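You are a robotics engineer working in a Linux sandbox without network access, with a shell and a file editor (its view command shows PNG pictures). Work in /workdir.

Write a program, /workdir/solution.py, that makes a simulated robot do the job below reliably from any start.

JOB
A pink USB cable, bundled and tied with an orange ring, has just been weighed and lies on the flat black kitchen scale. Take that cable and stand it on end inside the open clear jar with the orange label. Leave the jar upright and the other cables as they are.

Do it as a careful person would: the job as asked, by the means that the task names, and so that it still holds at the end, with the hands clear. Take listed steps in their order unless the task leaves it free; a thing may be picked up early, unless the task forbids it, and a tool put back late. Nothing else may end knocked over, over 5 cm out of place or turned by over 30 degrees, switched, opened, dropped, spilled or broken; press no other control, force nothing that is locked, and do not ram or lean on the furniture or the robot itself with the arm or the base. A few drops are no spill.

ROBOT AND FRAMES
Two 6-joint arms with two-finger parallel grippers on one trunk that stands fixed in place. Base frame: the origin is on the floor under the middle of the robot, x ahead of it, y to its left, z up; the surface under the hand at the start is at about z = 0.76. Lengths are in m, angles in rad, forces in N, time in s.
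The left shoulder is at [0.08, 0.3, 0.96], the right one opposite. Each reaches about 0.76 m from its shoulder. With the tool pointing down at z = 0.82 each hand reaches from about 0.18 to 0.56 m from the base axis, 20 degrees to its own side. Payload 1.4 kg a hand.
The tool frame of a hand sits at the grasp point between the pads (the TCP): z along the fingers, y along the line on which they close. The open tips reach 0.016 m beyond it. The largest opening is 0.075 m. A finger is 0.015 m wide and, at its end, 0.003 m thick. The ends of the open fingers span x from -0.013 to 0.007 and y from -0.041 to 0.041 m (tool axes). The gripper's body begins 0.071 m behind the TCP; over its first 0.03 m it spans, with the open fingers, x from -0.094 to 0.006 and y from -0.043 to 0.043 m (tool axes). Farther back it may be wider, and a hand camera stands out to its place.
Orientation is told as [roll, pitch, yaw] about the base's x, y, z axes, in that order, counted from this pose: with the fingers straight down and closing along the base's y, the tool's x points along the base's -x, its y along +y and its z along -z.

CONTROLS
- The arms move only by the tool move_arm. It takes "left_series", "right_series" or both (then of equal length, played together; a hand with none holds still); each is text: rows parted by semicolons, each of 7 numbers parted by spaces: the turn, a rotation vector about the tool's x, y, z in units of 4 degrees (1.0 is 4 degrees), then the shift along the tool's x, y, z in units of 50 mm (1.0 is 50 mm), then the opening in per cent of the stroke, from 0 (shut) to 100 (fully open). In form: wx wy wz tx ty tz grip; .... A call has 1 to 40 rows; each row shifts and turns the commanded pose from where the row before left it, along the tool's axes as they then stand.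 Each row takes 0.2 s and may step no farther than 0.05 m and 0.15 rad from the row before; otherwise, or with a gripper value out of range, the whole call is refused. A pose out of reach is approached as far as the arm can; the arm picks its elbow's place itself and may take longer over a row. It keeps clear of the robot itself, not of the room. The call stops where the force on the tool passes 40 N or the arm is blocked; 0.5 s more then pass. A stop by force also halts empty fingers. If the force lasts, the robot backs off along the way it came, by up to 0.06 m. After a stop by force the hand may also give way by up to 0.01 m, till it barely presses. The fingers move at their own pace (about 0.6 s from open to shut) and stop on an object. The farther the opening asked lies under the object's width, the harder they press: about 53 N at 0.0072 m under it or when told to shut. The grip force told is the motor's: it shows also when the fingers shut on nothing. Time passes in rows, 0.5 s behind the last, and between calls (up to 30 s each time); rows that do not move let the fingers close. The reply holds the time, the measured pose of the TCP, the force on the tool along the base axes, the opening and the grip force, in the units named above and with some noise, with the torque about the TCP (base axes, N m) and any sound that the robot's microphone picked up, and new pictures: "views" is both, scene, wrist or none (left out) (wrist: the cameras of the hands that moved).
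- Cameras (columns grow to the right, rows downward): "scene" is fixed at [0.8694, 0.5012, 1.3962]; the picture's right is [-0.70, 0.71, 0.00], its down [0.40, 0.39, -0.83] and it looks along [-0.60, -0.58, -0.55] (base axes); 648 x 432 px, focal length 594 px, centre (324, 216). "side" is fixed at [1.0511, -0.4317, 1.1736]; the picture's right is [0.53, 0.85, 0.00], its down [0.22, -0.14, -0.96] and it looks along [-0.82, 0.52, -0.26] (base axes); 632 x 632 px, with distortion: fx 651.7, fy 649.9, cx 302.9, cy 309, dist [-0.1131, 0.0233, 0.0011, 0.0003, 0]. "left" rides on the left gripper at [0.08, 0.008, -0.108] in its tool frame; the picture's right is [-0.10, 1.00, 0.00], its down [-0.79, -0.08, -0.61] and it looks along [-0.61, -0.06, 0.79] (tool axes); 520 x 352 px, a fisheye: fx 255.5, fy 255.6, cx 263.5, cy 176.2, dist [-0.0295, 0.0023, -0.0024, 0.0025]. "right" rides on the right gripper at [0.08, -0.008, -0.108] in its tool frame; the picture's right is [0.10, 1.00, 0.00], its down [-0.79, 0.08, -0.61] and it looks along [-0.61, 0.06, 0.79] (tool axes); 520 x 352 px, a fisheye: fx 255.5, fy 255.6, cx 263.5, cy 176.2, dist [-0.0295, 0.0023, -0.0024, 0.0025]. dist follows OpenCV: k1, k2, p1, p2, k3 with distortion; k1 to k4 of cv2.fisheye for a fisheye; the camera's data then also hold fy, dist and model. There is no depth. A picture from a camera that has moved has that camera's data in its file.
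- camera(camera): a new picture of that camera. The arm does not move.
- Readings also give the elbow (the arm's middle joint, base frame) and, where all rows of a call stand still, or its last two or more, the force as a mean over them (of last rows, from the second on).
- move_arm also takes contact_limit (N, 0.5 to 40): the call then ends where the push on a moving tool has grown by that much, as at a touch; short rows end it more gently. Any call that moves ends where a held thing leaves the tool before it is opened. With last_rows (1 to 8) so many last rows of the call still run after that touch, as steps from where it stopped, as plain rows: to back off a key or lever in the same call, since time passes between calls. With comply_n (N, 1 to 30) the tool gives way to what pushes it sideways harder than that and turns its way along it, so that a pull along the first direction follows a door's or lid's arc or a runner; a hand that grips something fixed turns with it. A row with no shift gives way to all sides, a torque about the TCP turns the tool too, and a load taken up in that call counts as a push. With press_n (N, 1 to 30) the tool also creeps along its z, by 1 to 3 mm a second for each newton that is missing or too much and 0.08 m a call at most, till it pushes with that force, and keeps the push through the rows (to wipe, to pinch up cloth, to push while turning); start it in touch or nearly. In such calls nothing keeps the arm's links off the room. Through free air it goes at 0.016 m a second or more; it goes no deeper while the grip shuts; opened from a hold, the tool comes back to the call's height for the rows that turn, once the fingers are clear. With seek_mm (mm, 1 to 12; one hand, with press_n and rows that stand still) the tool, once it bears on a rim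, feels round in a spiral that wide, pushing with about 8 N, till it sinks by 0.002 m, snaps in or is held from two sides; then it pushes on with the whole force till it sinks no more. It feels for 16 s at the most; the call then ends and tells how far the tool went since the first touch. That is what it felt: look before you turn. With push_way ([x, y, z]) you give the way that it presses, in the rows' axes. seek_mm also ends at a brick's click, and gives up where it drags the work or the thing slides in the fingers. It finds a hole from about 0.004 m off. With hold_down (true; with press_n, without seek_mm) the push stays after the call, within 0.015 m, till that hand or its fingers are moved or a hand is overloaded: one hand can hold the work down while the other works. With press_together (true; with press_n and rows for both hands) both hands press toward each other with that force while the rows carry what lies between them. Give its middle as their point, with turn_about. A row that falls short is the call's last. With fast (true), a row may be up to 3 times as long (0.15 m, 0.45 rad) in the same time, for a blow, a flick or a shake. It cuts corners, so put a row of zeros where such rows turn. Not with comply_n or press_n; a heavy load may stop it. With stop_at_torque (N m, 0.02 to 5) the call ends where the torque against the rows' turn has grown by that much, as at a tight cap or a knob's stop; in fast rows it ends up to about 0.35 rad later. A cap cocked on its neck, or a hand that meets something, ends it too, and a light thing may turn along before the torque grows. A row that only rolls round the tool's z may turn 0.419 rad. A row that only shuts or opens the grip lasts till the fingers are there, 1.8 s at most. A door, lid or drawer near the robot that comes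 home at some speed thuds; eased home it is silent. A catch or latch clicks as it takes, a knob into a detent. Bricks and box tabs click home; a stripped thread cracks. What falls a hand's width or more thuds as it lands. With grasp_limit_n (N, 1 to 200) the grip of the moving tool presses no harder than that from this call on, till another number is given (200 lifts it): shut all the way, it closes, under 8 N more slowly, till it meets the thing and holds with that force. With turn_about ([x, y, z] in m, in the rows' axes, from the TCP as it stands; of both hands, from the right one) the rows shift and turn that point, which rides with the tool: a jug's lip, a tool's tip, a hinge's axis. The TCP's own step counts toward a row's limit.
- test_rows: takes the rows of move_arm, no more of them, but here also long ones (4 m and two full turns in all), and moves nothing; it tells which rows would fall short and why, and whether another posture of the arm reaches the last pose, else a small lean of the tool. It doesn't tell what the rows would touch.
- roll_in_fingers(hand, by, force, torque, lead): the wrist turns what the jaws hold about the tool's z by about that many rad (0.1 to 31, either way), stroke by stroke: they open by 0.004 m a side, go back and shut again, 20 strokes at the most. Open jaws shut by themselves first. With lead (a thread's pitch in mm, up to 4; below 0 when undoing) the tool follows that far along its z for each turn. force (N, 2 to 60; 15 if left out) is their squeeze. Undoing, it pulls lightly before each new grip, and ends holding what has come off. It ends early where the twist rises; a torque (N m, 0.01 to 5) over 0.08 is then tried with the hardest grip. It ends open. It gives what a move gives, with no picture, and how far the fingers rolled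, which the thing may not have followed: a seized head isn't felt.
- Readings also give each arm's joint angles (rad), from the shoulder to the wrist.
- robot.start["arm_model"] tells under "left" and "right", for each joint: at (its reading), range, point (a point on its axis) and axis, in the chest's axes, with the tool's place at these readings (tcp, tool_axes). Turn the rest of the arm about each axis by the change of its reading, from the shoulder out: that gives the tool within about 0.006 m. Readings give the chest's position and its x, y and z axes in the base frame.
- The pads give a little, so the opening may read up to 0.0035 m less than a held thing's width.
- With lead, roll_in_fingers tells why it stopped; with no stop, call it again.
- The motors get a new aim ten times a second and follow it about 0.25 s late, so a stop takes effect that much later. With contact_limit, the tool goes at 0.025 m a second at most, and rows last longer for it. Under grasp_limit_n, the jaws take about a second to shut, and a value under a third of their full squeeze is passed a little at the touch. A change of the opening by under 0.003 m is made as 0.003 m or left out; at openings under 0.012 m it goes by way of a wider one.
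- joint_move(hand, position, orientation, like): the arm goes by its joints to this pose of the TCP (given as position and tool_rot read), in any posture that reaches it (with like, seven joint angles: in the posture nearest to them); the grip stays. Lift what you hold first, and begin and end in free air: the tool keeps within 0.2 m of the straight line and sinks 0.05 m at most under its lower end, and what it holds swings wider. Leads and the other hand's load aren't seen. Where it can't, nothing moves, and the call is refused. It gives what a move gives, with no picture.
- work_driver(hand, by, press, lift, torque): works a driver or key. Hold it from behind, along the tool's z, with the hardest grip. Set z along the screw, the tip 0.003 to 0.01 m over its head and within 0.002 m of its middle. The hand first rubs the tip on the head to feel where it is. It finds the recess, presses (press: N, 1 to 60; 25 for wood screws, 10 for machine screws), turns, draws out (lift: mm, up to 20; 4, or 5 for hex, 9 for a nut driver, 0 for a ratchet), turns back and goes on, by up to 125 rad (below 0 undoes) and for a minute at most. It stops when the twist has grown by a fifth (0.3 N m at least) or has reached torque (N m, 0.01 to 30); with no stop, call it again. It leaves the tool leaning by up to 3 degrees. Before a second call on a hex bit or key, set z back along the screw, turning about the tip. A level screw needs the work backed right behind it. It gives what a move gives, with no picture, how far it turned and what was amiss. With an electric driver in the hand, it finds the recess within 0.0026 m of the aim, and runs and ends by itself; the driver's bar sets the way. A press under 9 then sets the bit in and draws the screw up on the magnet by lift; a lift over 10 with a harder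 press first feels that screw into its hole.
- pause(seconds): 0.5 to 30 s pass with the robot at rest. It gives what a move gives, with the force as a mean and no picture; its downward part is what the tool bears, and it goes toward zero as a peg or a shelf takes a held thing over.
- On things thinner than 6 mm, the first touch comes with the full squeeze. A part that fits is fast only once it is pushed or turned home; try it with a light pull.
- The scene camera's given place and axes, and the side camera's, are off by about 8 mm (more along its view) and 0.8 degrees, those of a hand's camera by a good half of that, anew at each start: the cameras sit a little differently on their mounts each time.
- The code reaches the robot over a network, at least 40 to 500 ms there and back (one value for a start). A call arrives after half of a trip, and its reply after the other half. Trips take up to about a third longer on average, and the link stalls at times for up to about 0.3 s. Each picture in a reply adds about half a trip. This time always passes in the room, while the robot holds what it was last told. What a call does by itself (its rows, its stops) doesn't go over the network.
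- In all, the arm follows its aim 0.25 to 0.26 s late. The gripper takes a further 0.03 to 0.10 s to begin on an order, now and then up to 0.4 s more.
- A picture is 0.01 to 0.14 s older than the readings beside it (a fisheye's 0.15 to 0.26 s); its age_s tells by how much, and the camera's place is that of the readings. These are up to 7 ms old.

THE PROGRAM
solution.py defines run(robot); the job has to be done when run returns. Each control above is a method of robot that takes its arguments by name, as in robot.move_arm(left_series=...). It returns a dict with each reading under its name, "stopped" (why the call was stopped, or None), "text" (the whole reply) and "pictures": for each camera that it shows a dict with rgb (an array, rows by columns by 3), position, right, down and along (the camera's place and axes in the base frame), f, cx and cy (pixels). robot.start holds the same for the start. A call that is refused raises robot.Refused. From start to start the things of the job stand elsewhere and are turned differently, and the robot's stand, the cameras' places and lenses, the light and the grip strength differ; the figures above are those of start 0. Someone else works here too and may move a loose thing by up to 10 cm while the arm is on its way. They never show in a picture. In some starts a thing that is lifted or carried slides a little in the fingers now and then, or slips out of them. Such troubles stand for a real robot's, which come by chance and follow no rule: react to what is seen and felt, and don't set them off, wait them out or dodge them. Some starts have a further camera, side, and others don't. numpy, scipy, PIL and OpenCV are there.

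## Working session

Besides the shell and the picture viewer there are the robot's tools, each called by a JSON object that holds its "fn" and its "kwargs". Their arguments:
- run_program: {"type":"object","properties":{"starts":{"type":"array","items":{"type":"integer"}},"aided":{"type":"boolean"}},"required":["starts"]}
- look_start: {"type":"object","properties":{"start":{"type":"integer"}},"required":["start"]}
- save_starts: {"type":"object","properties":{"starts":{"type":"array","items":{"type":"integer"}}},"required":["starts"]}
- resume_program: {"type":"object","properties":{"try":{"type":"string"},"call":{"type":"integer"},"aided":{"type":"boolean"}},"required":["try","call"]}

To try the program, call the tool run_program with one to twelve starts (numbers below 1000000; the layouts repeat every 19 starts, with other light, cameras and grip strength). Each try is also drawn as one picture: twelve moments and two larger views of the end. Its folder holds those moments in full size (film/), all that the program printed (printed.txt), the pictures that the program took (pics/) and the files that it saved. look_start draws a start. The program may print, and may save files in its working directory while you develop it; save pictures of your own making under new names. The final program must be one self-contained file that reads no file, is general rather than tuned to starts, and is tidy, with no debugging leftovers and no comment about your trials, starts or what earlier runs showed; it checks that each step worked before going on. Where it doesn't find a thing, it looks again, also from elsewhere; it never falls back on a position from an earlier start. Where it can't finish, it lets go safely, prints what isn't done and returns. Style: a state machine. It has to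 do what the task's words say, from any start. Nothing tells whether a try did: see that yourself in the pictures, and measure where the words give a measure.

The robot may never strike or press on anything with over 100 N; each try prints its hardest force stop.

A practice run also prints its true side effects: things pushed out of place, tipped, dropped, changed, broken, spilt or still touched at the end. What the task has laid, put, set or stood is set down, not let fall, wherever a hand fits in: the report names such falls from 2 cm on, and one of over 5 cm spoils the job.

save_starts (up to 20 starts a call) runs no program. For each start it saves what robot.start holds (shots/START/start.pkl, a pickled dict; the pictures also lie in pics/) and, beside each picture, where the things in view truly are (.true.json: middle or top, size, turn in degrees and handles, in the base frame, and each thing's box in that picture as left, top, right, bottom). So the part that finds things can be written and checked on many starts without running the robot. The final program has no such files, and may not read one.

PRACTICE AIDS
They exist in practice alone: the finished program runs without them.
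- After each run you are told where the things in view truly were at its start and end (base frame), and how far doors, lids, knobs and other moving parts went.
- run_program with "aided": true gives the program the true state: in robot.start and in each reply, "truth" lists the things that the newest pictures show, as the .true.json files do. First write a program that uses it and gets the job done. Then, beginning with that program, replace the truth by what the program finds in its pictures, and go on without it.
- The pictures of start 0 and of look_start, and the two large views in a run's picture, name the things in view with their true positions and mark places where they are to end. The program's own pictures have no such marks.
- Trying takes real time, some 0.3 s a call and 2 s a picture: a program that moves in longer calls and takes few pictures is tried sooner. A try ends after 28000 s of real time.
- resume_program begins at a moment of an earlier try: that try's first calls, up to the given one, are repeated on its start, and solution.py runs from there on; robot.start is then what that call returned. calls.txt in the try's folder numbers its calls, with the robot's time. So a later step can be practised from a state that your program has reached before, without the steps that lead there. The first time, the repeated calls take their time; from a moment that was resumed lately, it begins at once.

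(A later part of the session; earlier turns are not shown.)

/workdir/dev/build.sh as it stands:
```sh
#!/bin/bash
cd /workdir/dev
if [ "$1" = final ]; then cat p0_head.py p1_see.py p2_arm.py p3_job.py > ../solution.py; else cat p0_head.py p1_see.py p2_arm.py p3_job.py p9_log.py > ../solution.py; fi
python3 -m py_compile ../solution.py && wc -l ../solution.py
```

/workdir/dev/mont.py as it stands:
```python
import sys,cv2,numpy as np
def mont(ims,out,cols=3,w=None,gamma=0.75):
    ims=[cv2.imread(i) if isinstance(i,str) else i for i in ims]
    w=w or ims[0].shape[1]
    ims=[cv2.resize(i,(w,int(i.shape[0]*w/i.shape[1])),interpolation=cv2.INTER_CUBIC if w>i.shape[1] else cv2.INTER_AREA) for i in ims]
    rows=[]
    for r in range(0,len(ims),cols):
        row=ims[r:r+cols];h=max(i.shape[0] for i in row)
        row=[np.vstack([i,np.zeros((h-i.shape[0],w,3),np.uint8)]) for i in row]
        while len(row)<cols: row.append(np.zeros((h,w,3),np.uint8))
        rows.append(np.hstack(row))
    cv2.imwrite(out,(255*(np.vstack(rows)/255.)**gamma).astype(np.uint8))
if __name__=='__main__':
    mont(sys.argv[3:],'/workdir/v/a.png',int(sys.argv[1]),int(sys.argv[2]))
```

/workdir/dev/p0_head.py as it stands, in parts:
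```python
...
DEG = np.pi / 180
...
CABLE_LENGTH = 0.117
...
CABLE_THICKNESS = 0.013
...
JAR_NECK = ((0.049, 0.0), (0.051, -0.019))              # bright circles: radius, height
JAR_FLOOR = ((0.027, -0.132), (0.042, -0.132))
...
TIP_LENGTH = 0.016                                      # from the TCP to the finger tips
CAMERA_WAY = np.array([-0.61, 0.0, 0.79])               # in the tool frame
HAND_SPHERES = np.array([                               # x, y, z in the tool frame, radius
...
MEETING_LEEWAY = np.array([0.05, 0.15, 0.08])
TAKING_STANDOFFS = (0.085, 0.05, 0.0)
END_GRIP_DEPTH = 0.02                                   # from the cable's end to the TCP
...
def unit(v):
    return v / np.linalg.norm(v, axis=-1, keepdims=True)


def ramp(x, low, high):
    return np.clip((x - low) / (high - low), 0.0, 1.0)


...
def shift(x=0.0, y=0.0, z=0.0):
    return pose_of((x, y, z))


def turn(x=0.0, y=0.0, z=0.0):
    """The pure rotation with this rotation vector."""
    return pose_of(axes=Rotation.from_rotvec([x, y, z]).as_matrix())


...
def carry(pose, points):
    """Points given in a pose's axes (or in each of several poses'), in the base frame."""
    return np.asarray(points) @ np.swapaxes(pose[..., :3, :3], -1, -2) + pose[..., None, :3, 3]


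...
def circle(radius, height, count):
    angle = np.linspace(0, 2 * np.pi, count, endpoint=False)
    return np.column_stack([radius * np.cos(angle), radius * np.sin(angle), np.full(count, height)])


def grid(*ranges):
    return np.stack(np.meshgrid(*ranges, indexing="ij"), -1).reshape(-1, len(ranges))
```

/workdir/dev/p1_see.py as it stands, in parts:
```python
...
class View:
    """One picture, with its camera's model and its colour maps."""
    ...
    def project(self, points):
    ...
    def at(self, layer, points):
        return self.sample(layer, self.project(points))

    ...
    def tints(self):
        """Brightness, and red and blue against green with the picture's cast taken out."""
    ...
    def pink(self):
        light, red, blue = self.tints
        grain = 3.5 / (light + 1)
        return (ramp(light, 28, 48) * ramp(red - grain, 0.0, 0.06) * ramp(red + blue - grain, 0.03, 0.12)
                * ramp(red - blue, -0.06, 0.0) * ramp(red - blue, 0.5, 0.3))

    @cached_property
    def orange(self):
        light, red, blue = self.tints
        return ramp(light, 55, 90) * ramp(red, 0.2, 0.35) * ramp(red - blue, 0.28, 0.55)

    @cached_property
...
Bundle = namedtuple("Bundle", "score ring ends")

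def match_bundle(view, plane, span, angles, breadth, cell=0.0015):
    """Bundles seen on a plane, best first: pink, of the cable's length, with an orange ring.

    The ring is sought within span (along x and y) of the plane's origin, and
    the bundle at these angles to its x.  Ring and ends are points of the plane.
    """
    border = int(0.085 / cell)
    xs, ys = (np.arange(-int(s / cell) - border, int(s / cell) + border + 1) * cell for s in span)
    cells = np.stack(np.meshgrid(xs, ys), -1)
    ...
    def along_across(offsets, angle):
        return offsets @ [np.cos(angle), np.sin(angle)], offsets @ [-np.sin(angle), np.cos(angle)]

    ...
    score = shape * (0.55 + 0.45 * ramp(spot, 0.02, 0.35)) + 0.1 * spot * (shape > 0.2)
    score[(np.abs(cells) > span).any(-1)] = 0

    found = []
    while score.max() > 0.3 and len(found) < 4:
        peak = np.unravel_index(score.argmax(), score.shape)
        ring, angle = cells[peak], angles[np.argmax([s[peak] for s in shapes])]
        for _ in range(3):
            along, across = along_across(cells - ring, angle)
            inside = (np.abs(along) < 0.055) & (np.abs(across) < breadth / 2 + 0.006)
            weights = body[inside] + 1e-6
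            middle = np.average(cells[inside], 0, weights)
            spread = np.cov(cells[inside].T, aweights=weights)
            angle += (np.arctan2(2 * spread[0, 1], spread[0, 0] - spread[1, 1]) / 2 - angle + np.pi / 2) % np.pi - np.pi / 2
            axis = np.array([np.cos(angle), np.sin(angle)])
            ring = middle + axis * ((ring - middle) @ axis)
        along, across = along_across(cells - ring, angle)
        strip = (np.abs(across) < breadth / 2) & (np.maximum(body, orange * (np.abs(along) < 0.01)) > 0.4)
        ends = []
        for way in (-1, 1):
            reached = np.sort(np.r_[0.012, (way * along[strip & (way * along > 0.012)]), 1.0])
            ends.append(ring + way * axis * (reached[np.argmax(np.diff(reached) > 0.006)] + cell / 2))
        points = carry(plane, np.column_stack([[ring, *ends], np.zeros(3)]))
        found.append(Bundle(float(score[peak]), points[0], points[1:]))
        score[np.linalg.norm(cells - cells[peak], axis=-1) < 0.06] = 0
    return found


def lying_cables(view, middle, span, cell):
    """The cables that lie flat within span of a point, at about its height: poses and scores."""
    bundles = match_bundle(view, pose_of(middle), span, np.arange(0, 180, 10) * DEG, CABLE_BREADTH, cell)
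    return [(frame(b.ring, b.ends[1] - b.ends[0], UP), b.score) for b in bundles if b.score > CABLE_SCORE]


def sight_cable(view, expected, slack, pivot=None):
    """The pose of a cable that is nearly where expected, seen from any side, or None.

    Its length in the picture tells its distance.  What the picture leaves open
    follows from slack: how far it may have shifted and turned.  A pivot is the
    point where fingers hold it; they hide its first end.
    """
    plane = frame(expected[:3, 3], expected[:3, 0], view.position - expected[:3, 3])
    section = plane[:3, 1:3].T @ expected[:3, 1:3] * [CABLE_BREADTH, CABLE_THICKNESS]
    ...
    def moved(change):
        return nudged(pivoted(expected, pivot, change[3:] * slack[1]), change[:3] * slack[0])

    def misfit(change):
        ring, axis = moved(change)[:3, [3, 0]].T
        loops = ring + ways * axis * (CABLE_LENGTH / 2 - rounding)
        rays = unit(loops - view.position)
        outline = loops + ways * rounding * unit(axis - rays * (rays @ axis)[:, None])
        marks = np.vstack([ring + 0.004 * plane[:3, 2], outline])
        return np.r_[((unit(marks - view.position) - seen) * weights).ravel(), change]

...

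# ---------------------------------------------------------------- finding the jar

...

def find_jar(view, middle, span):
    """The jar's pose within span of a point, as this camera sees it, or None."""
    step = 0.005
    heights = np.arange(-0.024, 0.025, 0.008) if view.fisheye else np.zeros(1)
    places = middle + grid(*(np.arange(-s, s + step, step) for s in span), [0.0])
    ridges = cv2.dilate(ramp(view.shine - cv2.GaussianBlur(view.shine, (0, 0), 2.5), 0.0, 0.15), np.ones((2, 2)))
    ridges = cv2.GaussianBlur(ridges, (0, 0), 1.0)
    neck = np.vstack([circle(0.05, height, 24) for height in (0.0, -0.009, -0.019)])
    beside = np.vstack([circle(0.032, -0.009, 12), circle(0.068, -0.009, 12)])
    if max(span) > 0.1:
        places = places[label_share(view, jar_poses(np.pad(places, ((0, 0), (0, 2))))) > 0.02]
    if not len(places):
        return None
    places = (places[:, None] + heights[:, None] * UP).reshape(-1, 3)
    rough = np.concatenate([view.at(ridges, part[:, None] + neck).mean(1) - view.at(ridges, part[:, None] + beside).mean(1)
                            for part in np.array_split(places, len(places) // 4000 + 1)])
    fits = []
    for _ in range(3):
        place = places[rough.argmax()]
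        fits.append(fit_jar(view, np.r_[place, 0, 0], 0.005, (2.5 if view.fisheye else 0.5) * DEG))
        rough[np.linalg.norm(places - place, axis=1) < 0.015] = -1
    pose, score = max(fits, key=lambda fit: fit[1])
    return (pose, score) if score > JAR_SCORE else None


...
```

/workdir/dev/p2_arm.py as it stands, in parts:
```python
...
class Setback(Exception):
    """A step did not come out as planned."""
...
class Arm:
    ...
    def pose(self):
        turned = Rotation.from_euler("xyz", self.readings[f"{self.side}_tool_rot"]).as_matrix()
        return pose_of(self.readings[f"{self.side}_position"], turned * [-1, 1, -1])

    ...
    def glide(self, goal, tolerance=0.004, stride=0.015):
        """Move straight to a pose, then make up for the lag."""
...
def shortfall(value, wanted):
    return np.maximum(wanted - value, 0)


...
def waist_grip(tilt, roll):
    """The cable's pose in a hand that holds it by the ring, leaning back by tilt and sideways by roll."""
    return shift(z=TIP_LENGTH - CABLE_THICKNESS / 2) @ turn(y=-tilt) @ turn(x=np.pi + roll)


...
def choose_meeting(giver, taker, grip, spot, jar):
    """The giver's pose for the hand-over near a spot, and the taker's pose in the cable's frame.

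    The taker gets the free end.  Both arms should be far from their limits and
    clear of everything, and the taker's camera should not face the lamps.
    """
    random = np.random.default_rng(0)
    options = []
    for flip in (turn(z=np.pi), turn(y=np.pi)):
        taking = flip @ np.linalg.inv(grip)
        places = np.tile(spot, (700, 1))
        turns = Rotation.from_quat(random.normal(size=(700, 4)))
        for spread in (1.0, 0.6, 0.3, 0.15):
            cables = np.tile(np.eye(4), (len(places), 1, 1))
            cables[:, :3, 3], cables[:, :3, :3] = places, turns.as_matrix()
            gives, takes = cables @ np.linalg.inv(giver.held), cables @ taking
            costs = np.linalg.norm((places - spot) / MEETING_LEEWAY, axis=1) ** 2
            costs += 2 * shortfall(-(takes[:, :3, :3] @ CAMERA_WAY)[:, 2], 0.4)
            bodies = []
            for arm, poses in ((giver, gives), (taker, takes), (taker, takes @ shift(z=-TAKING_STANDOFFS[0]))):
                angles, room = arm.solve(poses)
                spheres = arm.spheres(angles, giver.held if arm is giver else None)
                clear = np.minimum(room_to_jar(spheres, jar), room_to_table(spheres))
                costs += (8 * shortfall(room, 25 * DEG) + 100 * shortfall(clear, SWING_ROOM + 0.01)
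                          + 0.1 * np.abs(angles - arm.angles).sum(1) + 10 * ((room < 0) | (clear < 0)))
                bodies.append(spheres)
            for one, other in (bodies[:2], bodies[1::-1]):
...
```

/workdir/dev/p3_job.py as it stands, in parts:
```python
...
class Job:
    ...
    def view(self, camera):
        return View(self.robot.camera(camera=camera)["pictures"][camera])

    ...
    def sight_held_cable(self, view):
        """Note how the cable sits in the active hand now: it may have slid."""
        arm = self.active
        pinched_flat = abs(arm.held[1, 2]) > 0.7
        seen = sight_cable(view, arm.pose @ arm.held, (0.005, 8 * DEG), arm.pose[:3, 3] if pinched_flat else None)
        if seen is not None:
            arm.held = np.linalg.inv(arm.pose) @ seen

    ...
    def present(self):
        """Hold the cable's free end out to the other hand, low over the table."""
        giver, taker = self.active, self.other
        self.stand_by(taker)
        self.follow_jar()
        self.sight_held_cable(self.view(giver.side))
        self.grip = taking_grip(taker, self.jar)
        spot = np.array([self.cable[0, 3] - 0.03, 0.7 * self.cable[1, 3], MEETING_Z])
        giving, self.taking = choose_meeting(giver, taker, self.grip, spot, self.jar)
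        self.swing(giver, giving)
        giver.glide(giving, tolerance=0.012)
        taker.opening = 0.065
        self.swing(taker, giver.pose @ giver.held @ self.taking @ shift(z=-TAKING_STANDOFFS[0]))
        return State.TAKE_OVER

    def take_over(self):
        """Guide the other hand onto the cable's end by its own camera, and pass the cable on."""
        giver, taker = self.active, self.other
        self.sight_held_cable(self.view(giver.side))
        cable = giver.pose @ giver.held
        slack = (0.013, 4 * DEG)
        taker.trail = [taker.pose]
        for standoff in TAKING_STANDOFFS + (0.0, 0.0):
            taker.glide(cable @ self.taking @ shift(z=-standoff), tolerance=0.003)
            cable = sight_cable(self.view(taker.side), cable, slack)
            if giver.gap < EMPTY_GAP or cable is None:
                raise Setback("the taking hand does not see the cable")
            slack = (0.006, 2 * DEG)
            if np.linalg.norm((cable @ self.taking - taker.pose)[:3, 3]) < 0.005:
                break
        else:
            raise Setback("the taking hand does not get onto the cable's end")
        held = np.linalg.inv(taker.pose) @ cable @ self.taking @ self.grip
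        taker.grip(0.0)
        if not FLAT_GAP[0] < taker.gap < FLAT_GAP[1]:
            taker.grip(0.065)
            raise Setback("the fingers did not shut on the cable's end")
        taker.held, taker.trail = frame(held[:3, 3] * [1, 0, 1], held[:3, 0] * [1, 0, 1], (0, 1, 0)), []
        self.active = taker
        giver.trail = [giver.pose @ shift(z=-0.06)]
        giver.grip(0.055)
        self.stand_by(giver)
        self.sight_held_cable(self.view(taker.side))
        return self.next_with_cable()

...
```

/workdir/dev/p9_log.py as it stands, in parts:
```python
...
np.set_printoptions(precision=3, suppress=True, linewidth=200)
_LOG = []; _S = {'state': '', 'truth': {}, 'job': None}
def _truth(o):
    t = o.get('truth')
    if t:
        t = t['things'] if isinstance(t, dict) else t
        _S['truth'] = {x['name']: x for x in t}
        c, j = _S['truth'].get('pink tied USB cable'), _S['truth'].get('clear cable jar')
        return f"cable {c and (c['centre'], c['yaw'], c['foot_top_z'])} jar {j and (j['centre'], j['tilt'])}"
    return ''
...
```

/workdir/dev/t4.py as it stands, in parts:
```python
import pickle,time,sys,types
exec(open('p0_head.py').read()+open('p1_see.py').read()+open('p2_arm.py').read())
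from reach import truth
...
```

View /workdir/runs/007_start0/film.png

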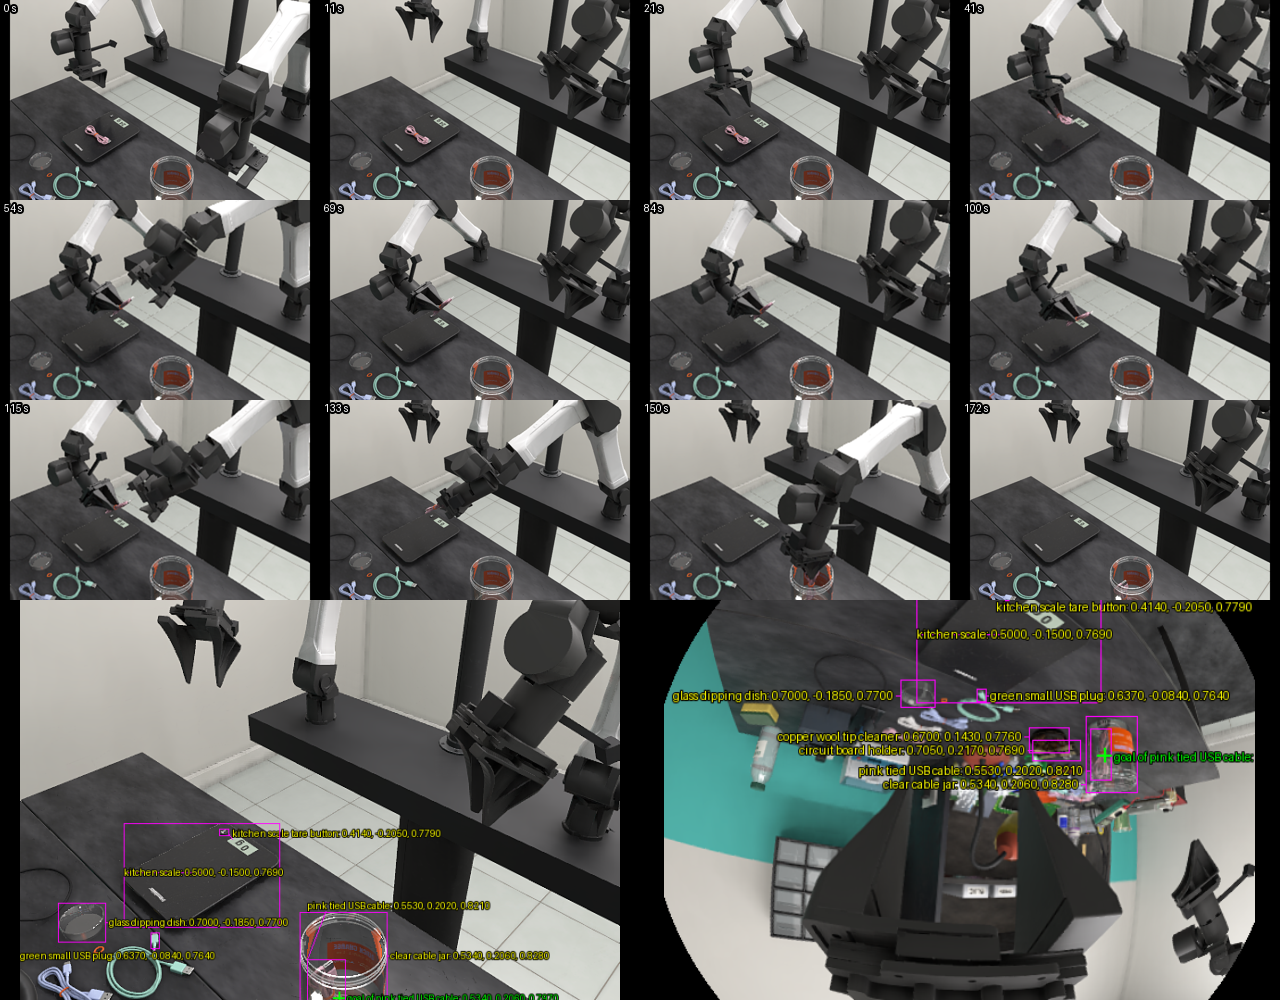

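```bash
cd /workdir/dev && cat > vw.py <<'E'
"""vw.py RUN cols n n n ...  : logged pictures with re-run sightings (p = also pink map, f = full frame)"""
import pickle,sys,glob
exec(open('p0_head.py').read()+open('p1_see.py').read())
from mont import mont
np.set_printoptions(precision=3,suppress=True,linewidth=170)
def load(r): return pickle.load(open(glob.glob(f'../runs/{r}*/log.pkl')[0],'rb'))
def mark(im,V,pts,col,r=3):
    for p in V.project(np.asarray(pts)): cv2.circle(im,tuple(int(round(v)) for v in p),r,col,1)
def panel(e,n,flags,rerun=True):
    V=View(e['pic']);im=V.rgb.astype(np.uint8)[:,:,::-1].copy();pk=cv2.cvtColor((V.pink*255).astype(np.uint8),cv2.COLOR_GRAY2BGR);pk[...,0]=np.maximum(pk[...,0],0);pk[...,2]=np.maximum(pk[...,2],(V.orange*255).astype(np.uint8))
    X=[[x,0,0] for x in(-.0585,0,.0585)]
    for name,a,r in e['calls']:
        if name=='sight_cable':
            if 'r' in flags:
                r=sight_cable(V,*a);H=r is not None and e['cam'] in e['poses'] and np.linalg.inv(e['poses'][e['cam']])@r
                print(n,None if r is None else (np.round(H[:3,3]*1000),H[:3,0]))
            mark(im,V,carry(a[0],X),(255,100,0))
            if r is not None: mark(im,V,carry(r,X),(0,255,0),2)
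        if name=='find_jar':
            if 'r' in flags: r=find_jar(V,*a);print(n,r and (r[0][:3,3],r[1]))
            if r: mark(im,V,carry(r[0],np.vstack([circle(*c,24) for c in JAR_NECK+JAR_FLOOR])),(0,255,255),1)
        if name=='lying_cables':
            for P,s in r: mark(im,V,carry(P,X),(0,0,255),4)
    if 'f' not in flags and V.fisheye: im,pk=im[0:290,130:400].copy(),pk[0:290,130:400]
    cv2.putText(im,str(n),(3,15),0,0.5,(0,255,255),1)
    return [im,pk] if 'p' in flags else [im]
if __name__=='__main__':
    flags=sys.argv[1];cols=int(sys.argv[2]);ims=[]
    for x in sys.argv[3:]:
        if x.startswith('r'): L=load(x[1:]);continue
        ims+=panel(L[int(x)],x,flags)
    mont(ims,'/workdir/v/a.png',cols,1600//cols)
E
python3 vw.py p 6 r007 9 10 11 12 13 15 17 18 19 26 27 30
```

```text
(no output)
```

View /workdir/v/a.png

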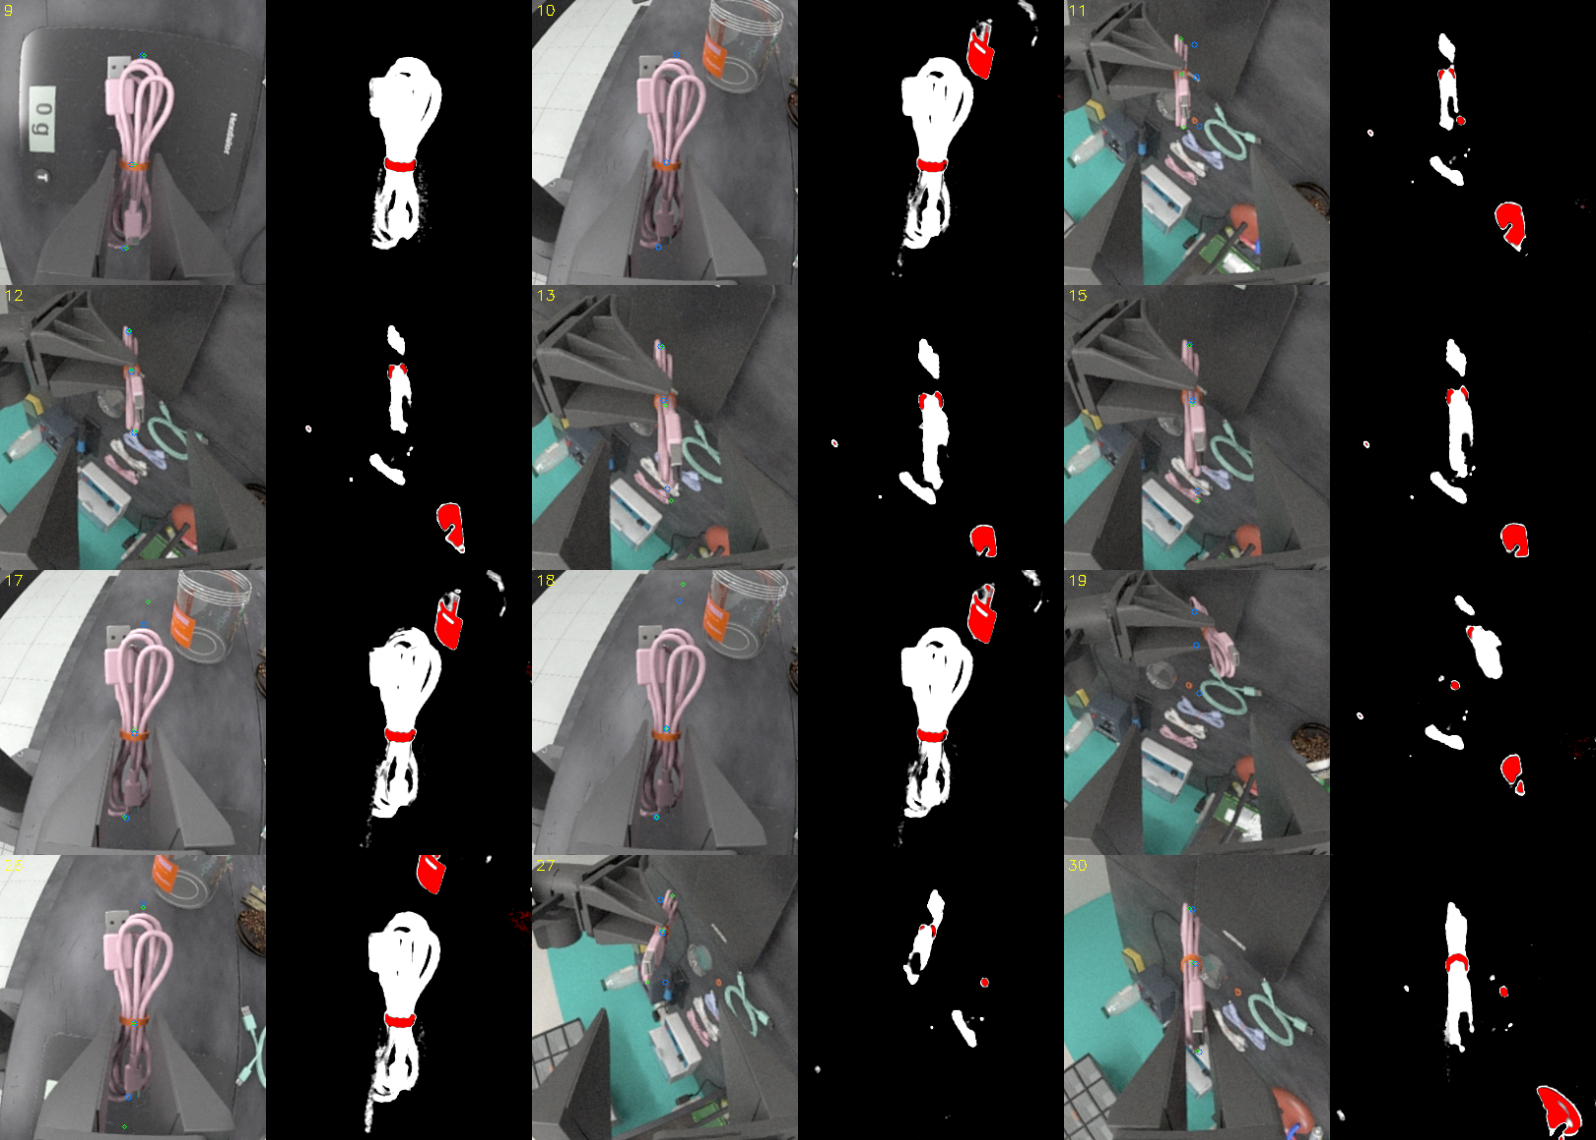

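```bash
cd /workdir/dev && python3 - <<'E'
s=open('p1_see.py').read()
s=s.replace('''        grain = 3.5 / (light + 1)
        return (ramp(light, 28, 48) * ramp(red - grain, 0.0, 0.06) * ramp(red + blue - grain, 0.03, 0.12)
                * ramp(red - blue, -0.06, 0.0) * ramp(red - blue, 0.5, 0.3))''','''        grain = 3.5 / (light + 1)
        fringe = cv2.dilate(self.orange, np.ones((3, 3))) if self.fisheye else 0.0
        return (ramp(light, 28, 48) * ramp(red - grain, 0.0, 0.06) * ramp(red + blue - grain, 0.03, 0.12)
                * ramp(red - blue, -0.06, 0.0) * ramp(red - blue, 0.5, 0.3) * (1 - fringe))

    @cached_property
    def deep_pink(self):
        """Pink graded by its depth, so that faint reflections count little."""
        return self.pink * ramp(self.tints[1], 0.03, 0.18)''')
a=s.index("        along, across = along_across(cells - ring, angle)\n        strip");b=s.index("        score[np.linalg.norm(cells - cells[peak]")
s=s[:a]+'''        pose = plane @ shift(*ring) @ turn(z=angle)
        ends = [bundle_end(view, half, breadth) for half in (pose @ turn(z=np.pi), pose)]
        found.append(Bundle(float(score[peak]), pose[:3, 3], np.array(ends)))
'''+s[b:]
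s=s.replace('''def match_bundle(''','''def bundle_end(view, half, breadth):
    """Where the pink stops along a pose's x axis, about half a cable's length from its origin."""
    alongs, acrosses = np.arange(0.03, 0.095, 0.0005), np.arange(-breadth / 2, breadth / 2, 0.0005)
    strip = view.at(view.deep_pink, carry(half, grid(alongs, acrosses, [0.0]))).reshape(len(alongs), -1)
    profile = cv2.blur(strip, (6, 1)).max(1)
    fall = np.correlate(profile, np.r_[np.full(8, 1 / 8), np.full(4, -1 / 4), np.zeros(4)], "same")
    likely = np.exp(-0.5 * ((alongs - CABLE_LENGTH / 2) / 0.011) ** 2)
    return carry(half, [[alongs[np.argmax((fall + 0.05) * likely)], 0, 0]])[0]


def match_bundle(''')
a=s.index("        return np.r_[((unit(marks");b=s.index("# ---------------------------------------------------------------- finding the jar")
s=s[:a]+'''        errors = (unit(marks - view.position) - seen) * weights
        tempered = errors / (1 + (errors ** 2).sum(1, keepdims=True) / 9) ** 0.4
        return np.r_[tempered.ravel(), change]

    starts = np.zeros(6), np.r_[(bundles[0].ring - expected[:3, 3]) / slack[0], 0, 0, 0]
    fit = min((least_squares(misfit, start) for start in starts), key=lambda fit: fit.cost)
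    return moved(fit.x) if fit.cost < 15 else None


'''+s[b:]
open('p1_see.py','w').write(s)

s=open('p2_arm.py').read()
s=s.replace("shift(z=TIP_LENGTH - CABLE_THICKNESS / 2)","shift(PAD_MIDDLE, 0, TIP_LENGTH - CABLE_THICKNESS / 2)")
s=s.replace('''            costs += 2 * shortfall(-(takes[:, :3, :3] @ CAMERA_WAY)[:, 2], 0.4)
''','''            gaze = takes[:, :3, :3] @ CAMERA_WAY
            costs += 2 * shortfall(-gaze[:, 2], 0.3) + 4 * shortfall(-gaze[:, 0], -0.1)
''')
s=s.replace("and the taker's camera should not face the lamps.","and the taker's camera should face neither the lamps\n    nor the clutter at the back of the table.")
open('p2_arm.py','w').write(s)
s=open('p0_head.py').read()
s=s.replace("CAMERA_WAY =","PAD_MIDDLE = -0.004                                     # along the tool's x\nCAMERA_WAY =")
s=s.replace("TAKING_STANDOFFS = (0.085, 0.05, 0.0)","TAKING_STANDOFFS = (0.085, 0.055, 0.03)\nTAKING_SLACKS = ((0.013, 4 * DEG), (0.006, 2 * DEG), (0.004, 2 * DEG))")
open('p0_head.py','w').write(s)
s=open('p3_job.py').read()
s=s.replace('''        self.sight_held_cable(self.view(giver.side))
        self.grip = taking_grip''','''        self.grip = taking_grip''')
s=s.replace('''        giver.glide(giving, tolerance=0.012)
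''','''        self.sight_held_cable(self.view(giver.side))
''')
a=s.index("        self.sight_held_cable(self.view(giver.side))\n        cable = giver.pose");b=s.index("        held = np.linalg.inv(taker.pose)")
s=s[:a]+'''        cable = giver.pose @ giver.held
        taker.trail = [taker.pose]
        for standoff, slack in zip(TAKING_STANDOFFS, TAKING_SLACKS):
            taker.glide(cable @ self.taking @ shift(z=-standoff))
            cable = sight_cable(self.view(taker.side), cable, slack)
            if cable is None:
                raise Setback("the taking hand does not see the cable")
        taker.glide(cable @ self.taking, tolerance=0.003)
'''+s[b:]
open('p3_job.py','w').write(s)
E
cat > rs.py <<'E'
import sys;from vw import *
for r in sys.argv[1:]:
  L=load(r)
  for n,e in enumerate(L):
    for name,a,res in e['calls']:
        if name=='sight_cable':
            V=View(e['pic']);P=sight_cable(V,*a);T=np.linalg.inv(e['poses'][e['cam']])
            f=lambda P:None if P is None else f"{np.round((T@P)[:3,3]*1000)} {(T@P)[:3,0]}"
            print(n,e['state'],e['cam'],'exp',f(a[0]),'old',f(res),'new',f(P))
E
python3 rs.py 007; python3 t2.py; python3 t4.py | grep beta | cut -c1-140
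```

```text
4 reach right exp [-17.  28.  88.] [ 0.965 -0.014  0.263] old [-15.  27.  85.] [ 0.964 -0.011  0.266] new [-14.  27.  84.] [ 0.963 -0.01   0.271]
6 grasp right exp [-9.  2. 43.] [ 0.966 -0.005  0.259] old [-9.  7. 44.] [ 0.962 -0.005  0.273] new [-8.  6. 43.] [ 0.962 -0.005  0.274]
7 grasp right exp [-0. -5.  6.] [ 0.965 -0.004  0.262] old [ 1. -4.  5.] [ 0.966 -0.005  0.259] new [ 0. -4.  6.] [ 0.965 -0.005  0.264]
9 present right exp [ 0. -0.  4.] [ 0.964 -0.001  0.267] old [1. 1. 5.] [ 0.962 -0.011  0.271] new [0. 1. 5.] [ 0.961 -0.011  0.275]
10 take_over right exp [1. 1. 5.] [ 0.962 -0.011  0.271] old None new [-1.  1.  5.] [ 0.96  -0.004  0.279]
11 take_over left exp [ 15.   1. 119.] [-0.424 -0.002 -0.906] old [ 22. -12. 111.] [-0.466  0.009 -0.885] new [ 22. -11. 111.] [-0.465  0.01  -0.885]
12 take_over left exp [18.  0. 85.] [-0.43  -0.    -0.903] old [19.  1. 85.] [-0.432 -0.002 -0.902] new [19.  1. 86.] [-0.43  -0.001 -0.903]
13 take_over left exp [14. -0. 35.] [-0.41  -0.001 -0.912] old [15.  2. 27.] [-0.425 -0.001 -0.905] new [15.  2. 27.] [-0.425 -0.001 -0.905]
14 take_over left exp [17. -1. 32.] [-0.424 -0.001 -0.906] old [16.  0. 26.] [-0.429 -0.004 -0.903] new [16.  0. 38.] [-0.409 -0.002 -0.913]
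15 take_over left exp [16. -2. 34.] [-0.423  0.006 -0.906] old [17. -1. 26.] [-0.432  0.01  -0.902] new [17. -2. 41.] [-0.405  0.011 -0.914]
17 present right exp [1. 1. 5.] [ 0.962 -0.011  0.271] old [ 13.   0. -10.] [ 0.989 -0.006  0.147] new [-1.  1.  6.] [ 0.964 -0.006  0.264]
18 take_over right exp [ 13.   0. -10.] [ 0.989 -0.006  0.147] old [ 20.  -0. -20.] [ 0.999 -0.01   0.054] new [ 7.  1. -6.] [ 0.991 -0.012  0.132]
19 take_over left exp [ 18.   2. 120.] [-0.426 -0.01  -0.905] old None new [ 32.  16. 116.] [-0.415  0.165 -0.895]
21 present right exp [ 20.  -0. -20.] [ 0.999 -0.01   0.054] old [ 22.  -1. -24.] [ 1.     0.002 -0.008] new [ 16.  -0. -18.] [ 1.    -0.012  0.026]
22 take_over right exp [ 22.  -1. -24.] [ 1.     0.002 -0.008] old [  9.  -0. -15.] [ 0.997 -0.027 -0.07 ] new [ 19.  -1. -22.] [ 0.999 -0.022 -0.023]
23 take_over left exp [ 18.   1. 120.] [-0.424 -0.006 -0.906] old None new [ 27.   6. 108.] [-0.406  0.258 -0.877]
25 present right exp [  9.  -0. -15.] [ 0.997 -0.027 -0.07 ] old [ 6.  1. -8.] [ 0.999 -0.042  0.027] new [  6.   1. -11.] [ 0.999 -0.045 -0.027]
26 take_over right exp [ 6.  1. -8.] [ 0.999 -0.042  0.027] old [ 6.  0. -8.] [ 0.88  -0.002  0.476] new [ 3.  1. -3.] [ 0.995 -0.028  0.093]
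27 take_over left exp [ 16.  -1. 119.] [-0.42   0.    -0.907] old [ 22.  -1. 107.] [-0.41  -0.217 -0.886] new [ 22.  -1. 109.] [-0.404 -0.212 -0.89 ]
28 take_over left exp [16. -0. 84.] [-0.423  0.    -0.906] old [19. -2. 84.] [-0.426 -0.017 -0.905] new [18. -2. 84.] [-0.426 -0.017 -0.905]
29 take_over left exp [17.  0. 36.] [-0.426  0.002 -0.905] old [19.  2. 36.] [-0.43   0.015 -0.903] new [19.  2. 36.] [-0.43   0.015 -0.903]
30 take_over left exp [19. -0. 36.] [0.43  0.    0.903] old [20. -2. 37.] [ 0.436 -0.009  0.9  ] new [20. -2. 38.] [ 0.423 -0.011  0.906]
32 carry left exp [20. -2. 37.] [ 0.436 -0.009  0.9  ] old [19. -1. 36.] [ 0.434 -0.014  0.901] new [19. -1. 36.] [ 0.434 -0.01   0.901]
33 carry left exp [19. -1. 36.] [ 0.434 -0.014  0.901] old [19. -1. 36.] [ 0.433 -0.02   0.901] new [19. -1. 36.] [ 0.433 -0.012  0.901]
pre right 1.06 [0.0575 0.0585] [-0.0031  0.0002  0.0314] [ 0.9954 -0.0149  0.0946] 0.15
down right 1.07 [0.0625 0.0625] [-0.0021 -0.0019  0.0046] [ 0.9938 -0.0086  0.111 ] 0.14
closed right 1.07 [0.0615 0.0625] [-0.0011  0.0022  0.0046] [ 0.9944 -0.0164  0.1041] 0.14
lifted right 1.07 [0.0615 0.0625] [-0.0011  0.002   0.0046] [ 0.9945 -0.0116  0.1038] 0.15
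h0 right 1.06 [0.061 0.063] [-0.0006  0.0035  0.0039] [ 0.9941 -0.0452  0.099 ] 0.14
h0 left 0.56 [0.0555 0.0585] [-0.0007 -0.0274  0.0951] [ 0.4016 -0.1371  0.9055] 0.14
h1 left 0.49 [0.0575 0.057 ] [ 0.0057 -0.0183  0.0287] [ 0.4111 -0.1331  0.9018] 0.15
h2 left 0.97 [0.0475 0.0575] [ 0.0026 -0.0024  0.0333] [ 0.3993 -0.0225  0.9166] 0.14
top left 1.0 [0.058  0.0635] [ 0.0073 -0.001   0.023 ] [ 0.4288 -0.0088  0.9034] 0.14
low left 0.93 [0.059 0.06 ] [ 0.0068 -0.0016  0.0253] [ 0.4152 -0.0049  0.9097] 0.14
   beta 25 at [ 0.489 -0.148  0.908] ax [0.143 0.67  0.729] n [ 0.026 -0.739  0.674] q [-3. 45. 88. 52. 28. 93.] [36. 51. 54. 35. 69. 51.] [
   beta 25 at [ 0.476 -0.115  0.922] ax [0.09  0.74  0.666] n [ 0.121 -0.672  0.731] q [ 2. 44. 82. 61. 32. 92.] [33. 38. 77. 21. 68. 57.] [
   beta 25 at [ 0.514 -0.117  0.915] ax [0.024 0.722 0.692] n [ 0.022 -0.692  0.721] q [ 1. 49. 75. 55. 31. 93.] [32. 44. 69. 20. 70. 52.] [
   beta 25 at [ 0.433 -0.086  0.938] ax [0.195 0.708 0.679] n [ 0.267 -0.705  0.657] q [ 6. 40. 88. 66. 28. 96.] [32. 32. 79. 34. 66. 60.] [
   beta 25 at [ 0.496 -0.1    0.911] ax [0.035 0.725 0.688] n [ 0.111 -0.687  0.718] q [ 4. 50. 74. 60. 31. 91.] [31. 39. 78. 19. 70. 56.] [
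   beta 25 at [ 0.476 -0.115  0.922] ax [0.09  0.74  0.666] n [ 0.121 -0.672  0.731] q [ 2. 44. 82. 61. 32. 92.] [33. 38. 77. 21. 68. 57.] [
   beta 25 at [ 0.489 -0.148  0.908] ax [0.143 0.67  0.729] n [ 0.026 -0.739  0.674] q [-3. 45. 88. 52. 28. 93.] [36. 51. 53. 35. 69. 51.] [
   beta 25 at [ 0.486 -0.193  0.924] ax [0.144 0.777 0.613] n [-0.009 -0.618  0.786] q [-8. 40. 85. 61. 37. 88.] [38. 52. 55. 23. 65. 57.] [
   beta 25 at [ 0.496 -0.1    0.911] ax [0.035 0.725 0.688] n [ 0.111 -0.687  0.718] q [ 4. 50. 75. 60. 31. 92.] [31. 39. 78. 19. 70. 56.] [
   beta 25 at [ 0.521 -0.079  0.94 ] ax [-0.054  0.683  0.729] n [ 0.065 -0.726  0.685] q [ 6. 53. 64. 61. 28. 92.] [30. 37. 74. 23. 74. 52.
   beta 25 at [ 0.54  -0.114  0.906] ax [-0.044  0.709  0.703] n [ 0.012 -0.704  0.71 ] q [ 2. 57. 62. 60. 30. 89.] [31. 46. 67. 18. 73. 51.
   beta 25 at [ 0.529 -0.077  0.945] ax [-0.078  0.738  0.671] n [ 0.033 -0.671  0.741] q [ 6. 53. 60. 63. 33. 93.] [28. 36. 78. 15. 71. 52.
   beta 25 at [ 0.479 -0.15   0.903] ax [0.16  0.667 0.727] n [ 0.038 -0.741  0.671] q [-3. 44. 90. 52. 28. 93.] [36. 51. 56. 34. 69. 52.] [
   beta 25 at [ 0.484 -0.107  0.952] ax [0.007 0.76  0.65 ] n [ 0.068 -0.648  0.758] q [ 3. 41. 78. 62. 34. 92.] [32. 33. 81. 17. 70. 57.] [
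   beta 25 at [ 0.533 -0.113  0.922] ax [-0.084  0.677  0.731] n [ 0.    -0.734  0.679] q [ 2. 55. 64. 61. 28. 86.] [33. 43. 68. 20. 77. 51.
   beta 25 at [ 0.479 -0.15   0.903] ax [0.16  0.667 0.727] n [ 0.038 -0.741  0.671] q [-3. 44. 90. 52. 28. 93.] [36. 51. 56. 34. 69. 52.] [
   beta 25 at [ 0.498 -0.149  0.924] ax [0.078 0.73  0.678] n [-0.013 -0.68   0.733] q [-2. 42. 84. 54. 32. 92.] [35. 47. 63. 23. 69. 53.] [
   beta 25 at [ 0.427 -0.223  0.909] ax [0.334 0.8   0.499] n [ 0.074 -0.55   0.832] q [-13.  30. 101.  61.  44.  93.] [41. 54. 60. 18. 56. 
   beta 25 at [ 0.432 -0.094  0.914] ax [0.052 0.815 0.577] n [ 0.218 -0.573  0.79 ] q [ 6. 39. 88. 63. 39. 92.] [ 33.  26. 103.   3.  67.  
```

```bash
cd /workdir/dev && python3 - <<'E'
s=open('p2_arm.py').read()
s=s.replace('''            gaze = takes[:, :3, :3] @ CAMERA_WAY
            costs += 2 * shortfall(-gaze[:, 2], 0.3) + 4 * shortfall(-gaze[:, 0], -0.1)
''','''            costs += 2 * shortfall(-takes[:, 2, :3] @ CAMERA_WAY, 0.4)
''')
s=s.replace("and the taker's camera should face neither the lamps\n    nor the clutter at the back of the table.","and the taker's camera should not face the lamps.")
open('p2_arm.py','w').write(s)
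s=open('p9_log.py').read()
s=s.replace("_LOG = [];","""import builtins as _b
_F = open('trace.txt', 'w')
def _say(*a): _b.print(*a, file=_F, flush=True)
def print(*a): _say('!!', *a); _b.print(*a)
_LOG = [];""")
a=s.index("def _truth");s=s[:a]+s[a:].replace("print(","_say(")
open('p9_log.py','w').write(s)
E
./build.sh
```

```text
1113 ../solution.py
```

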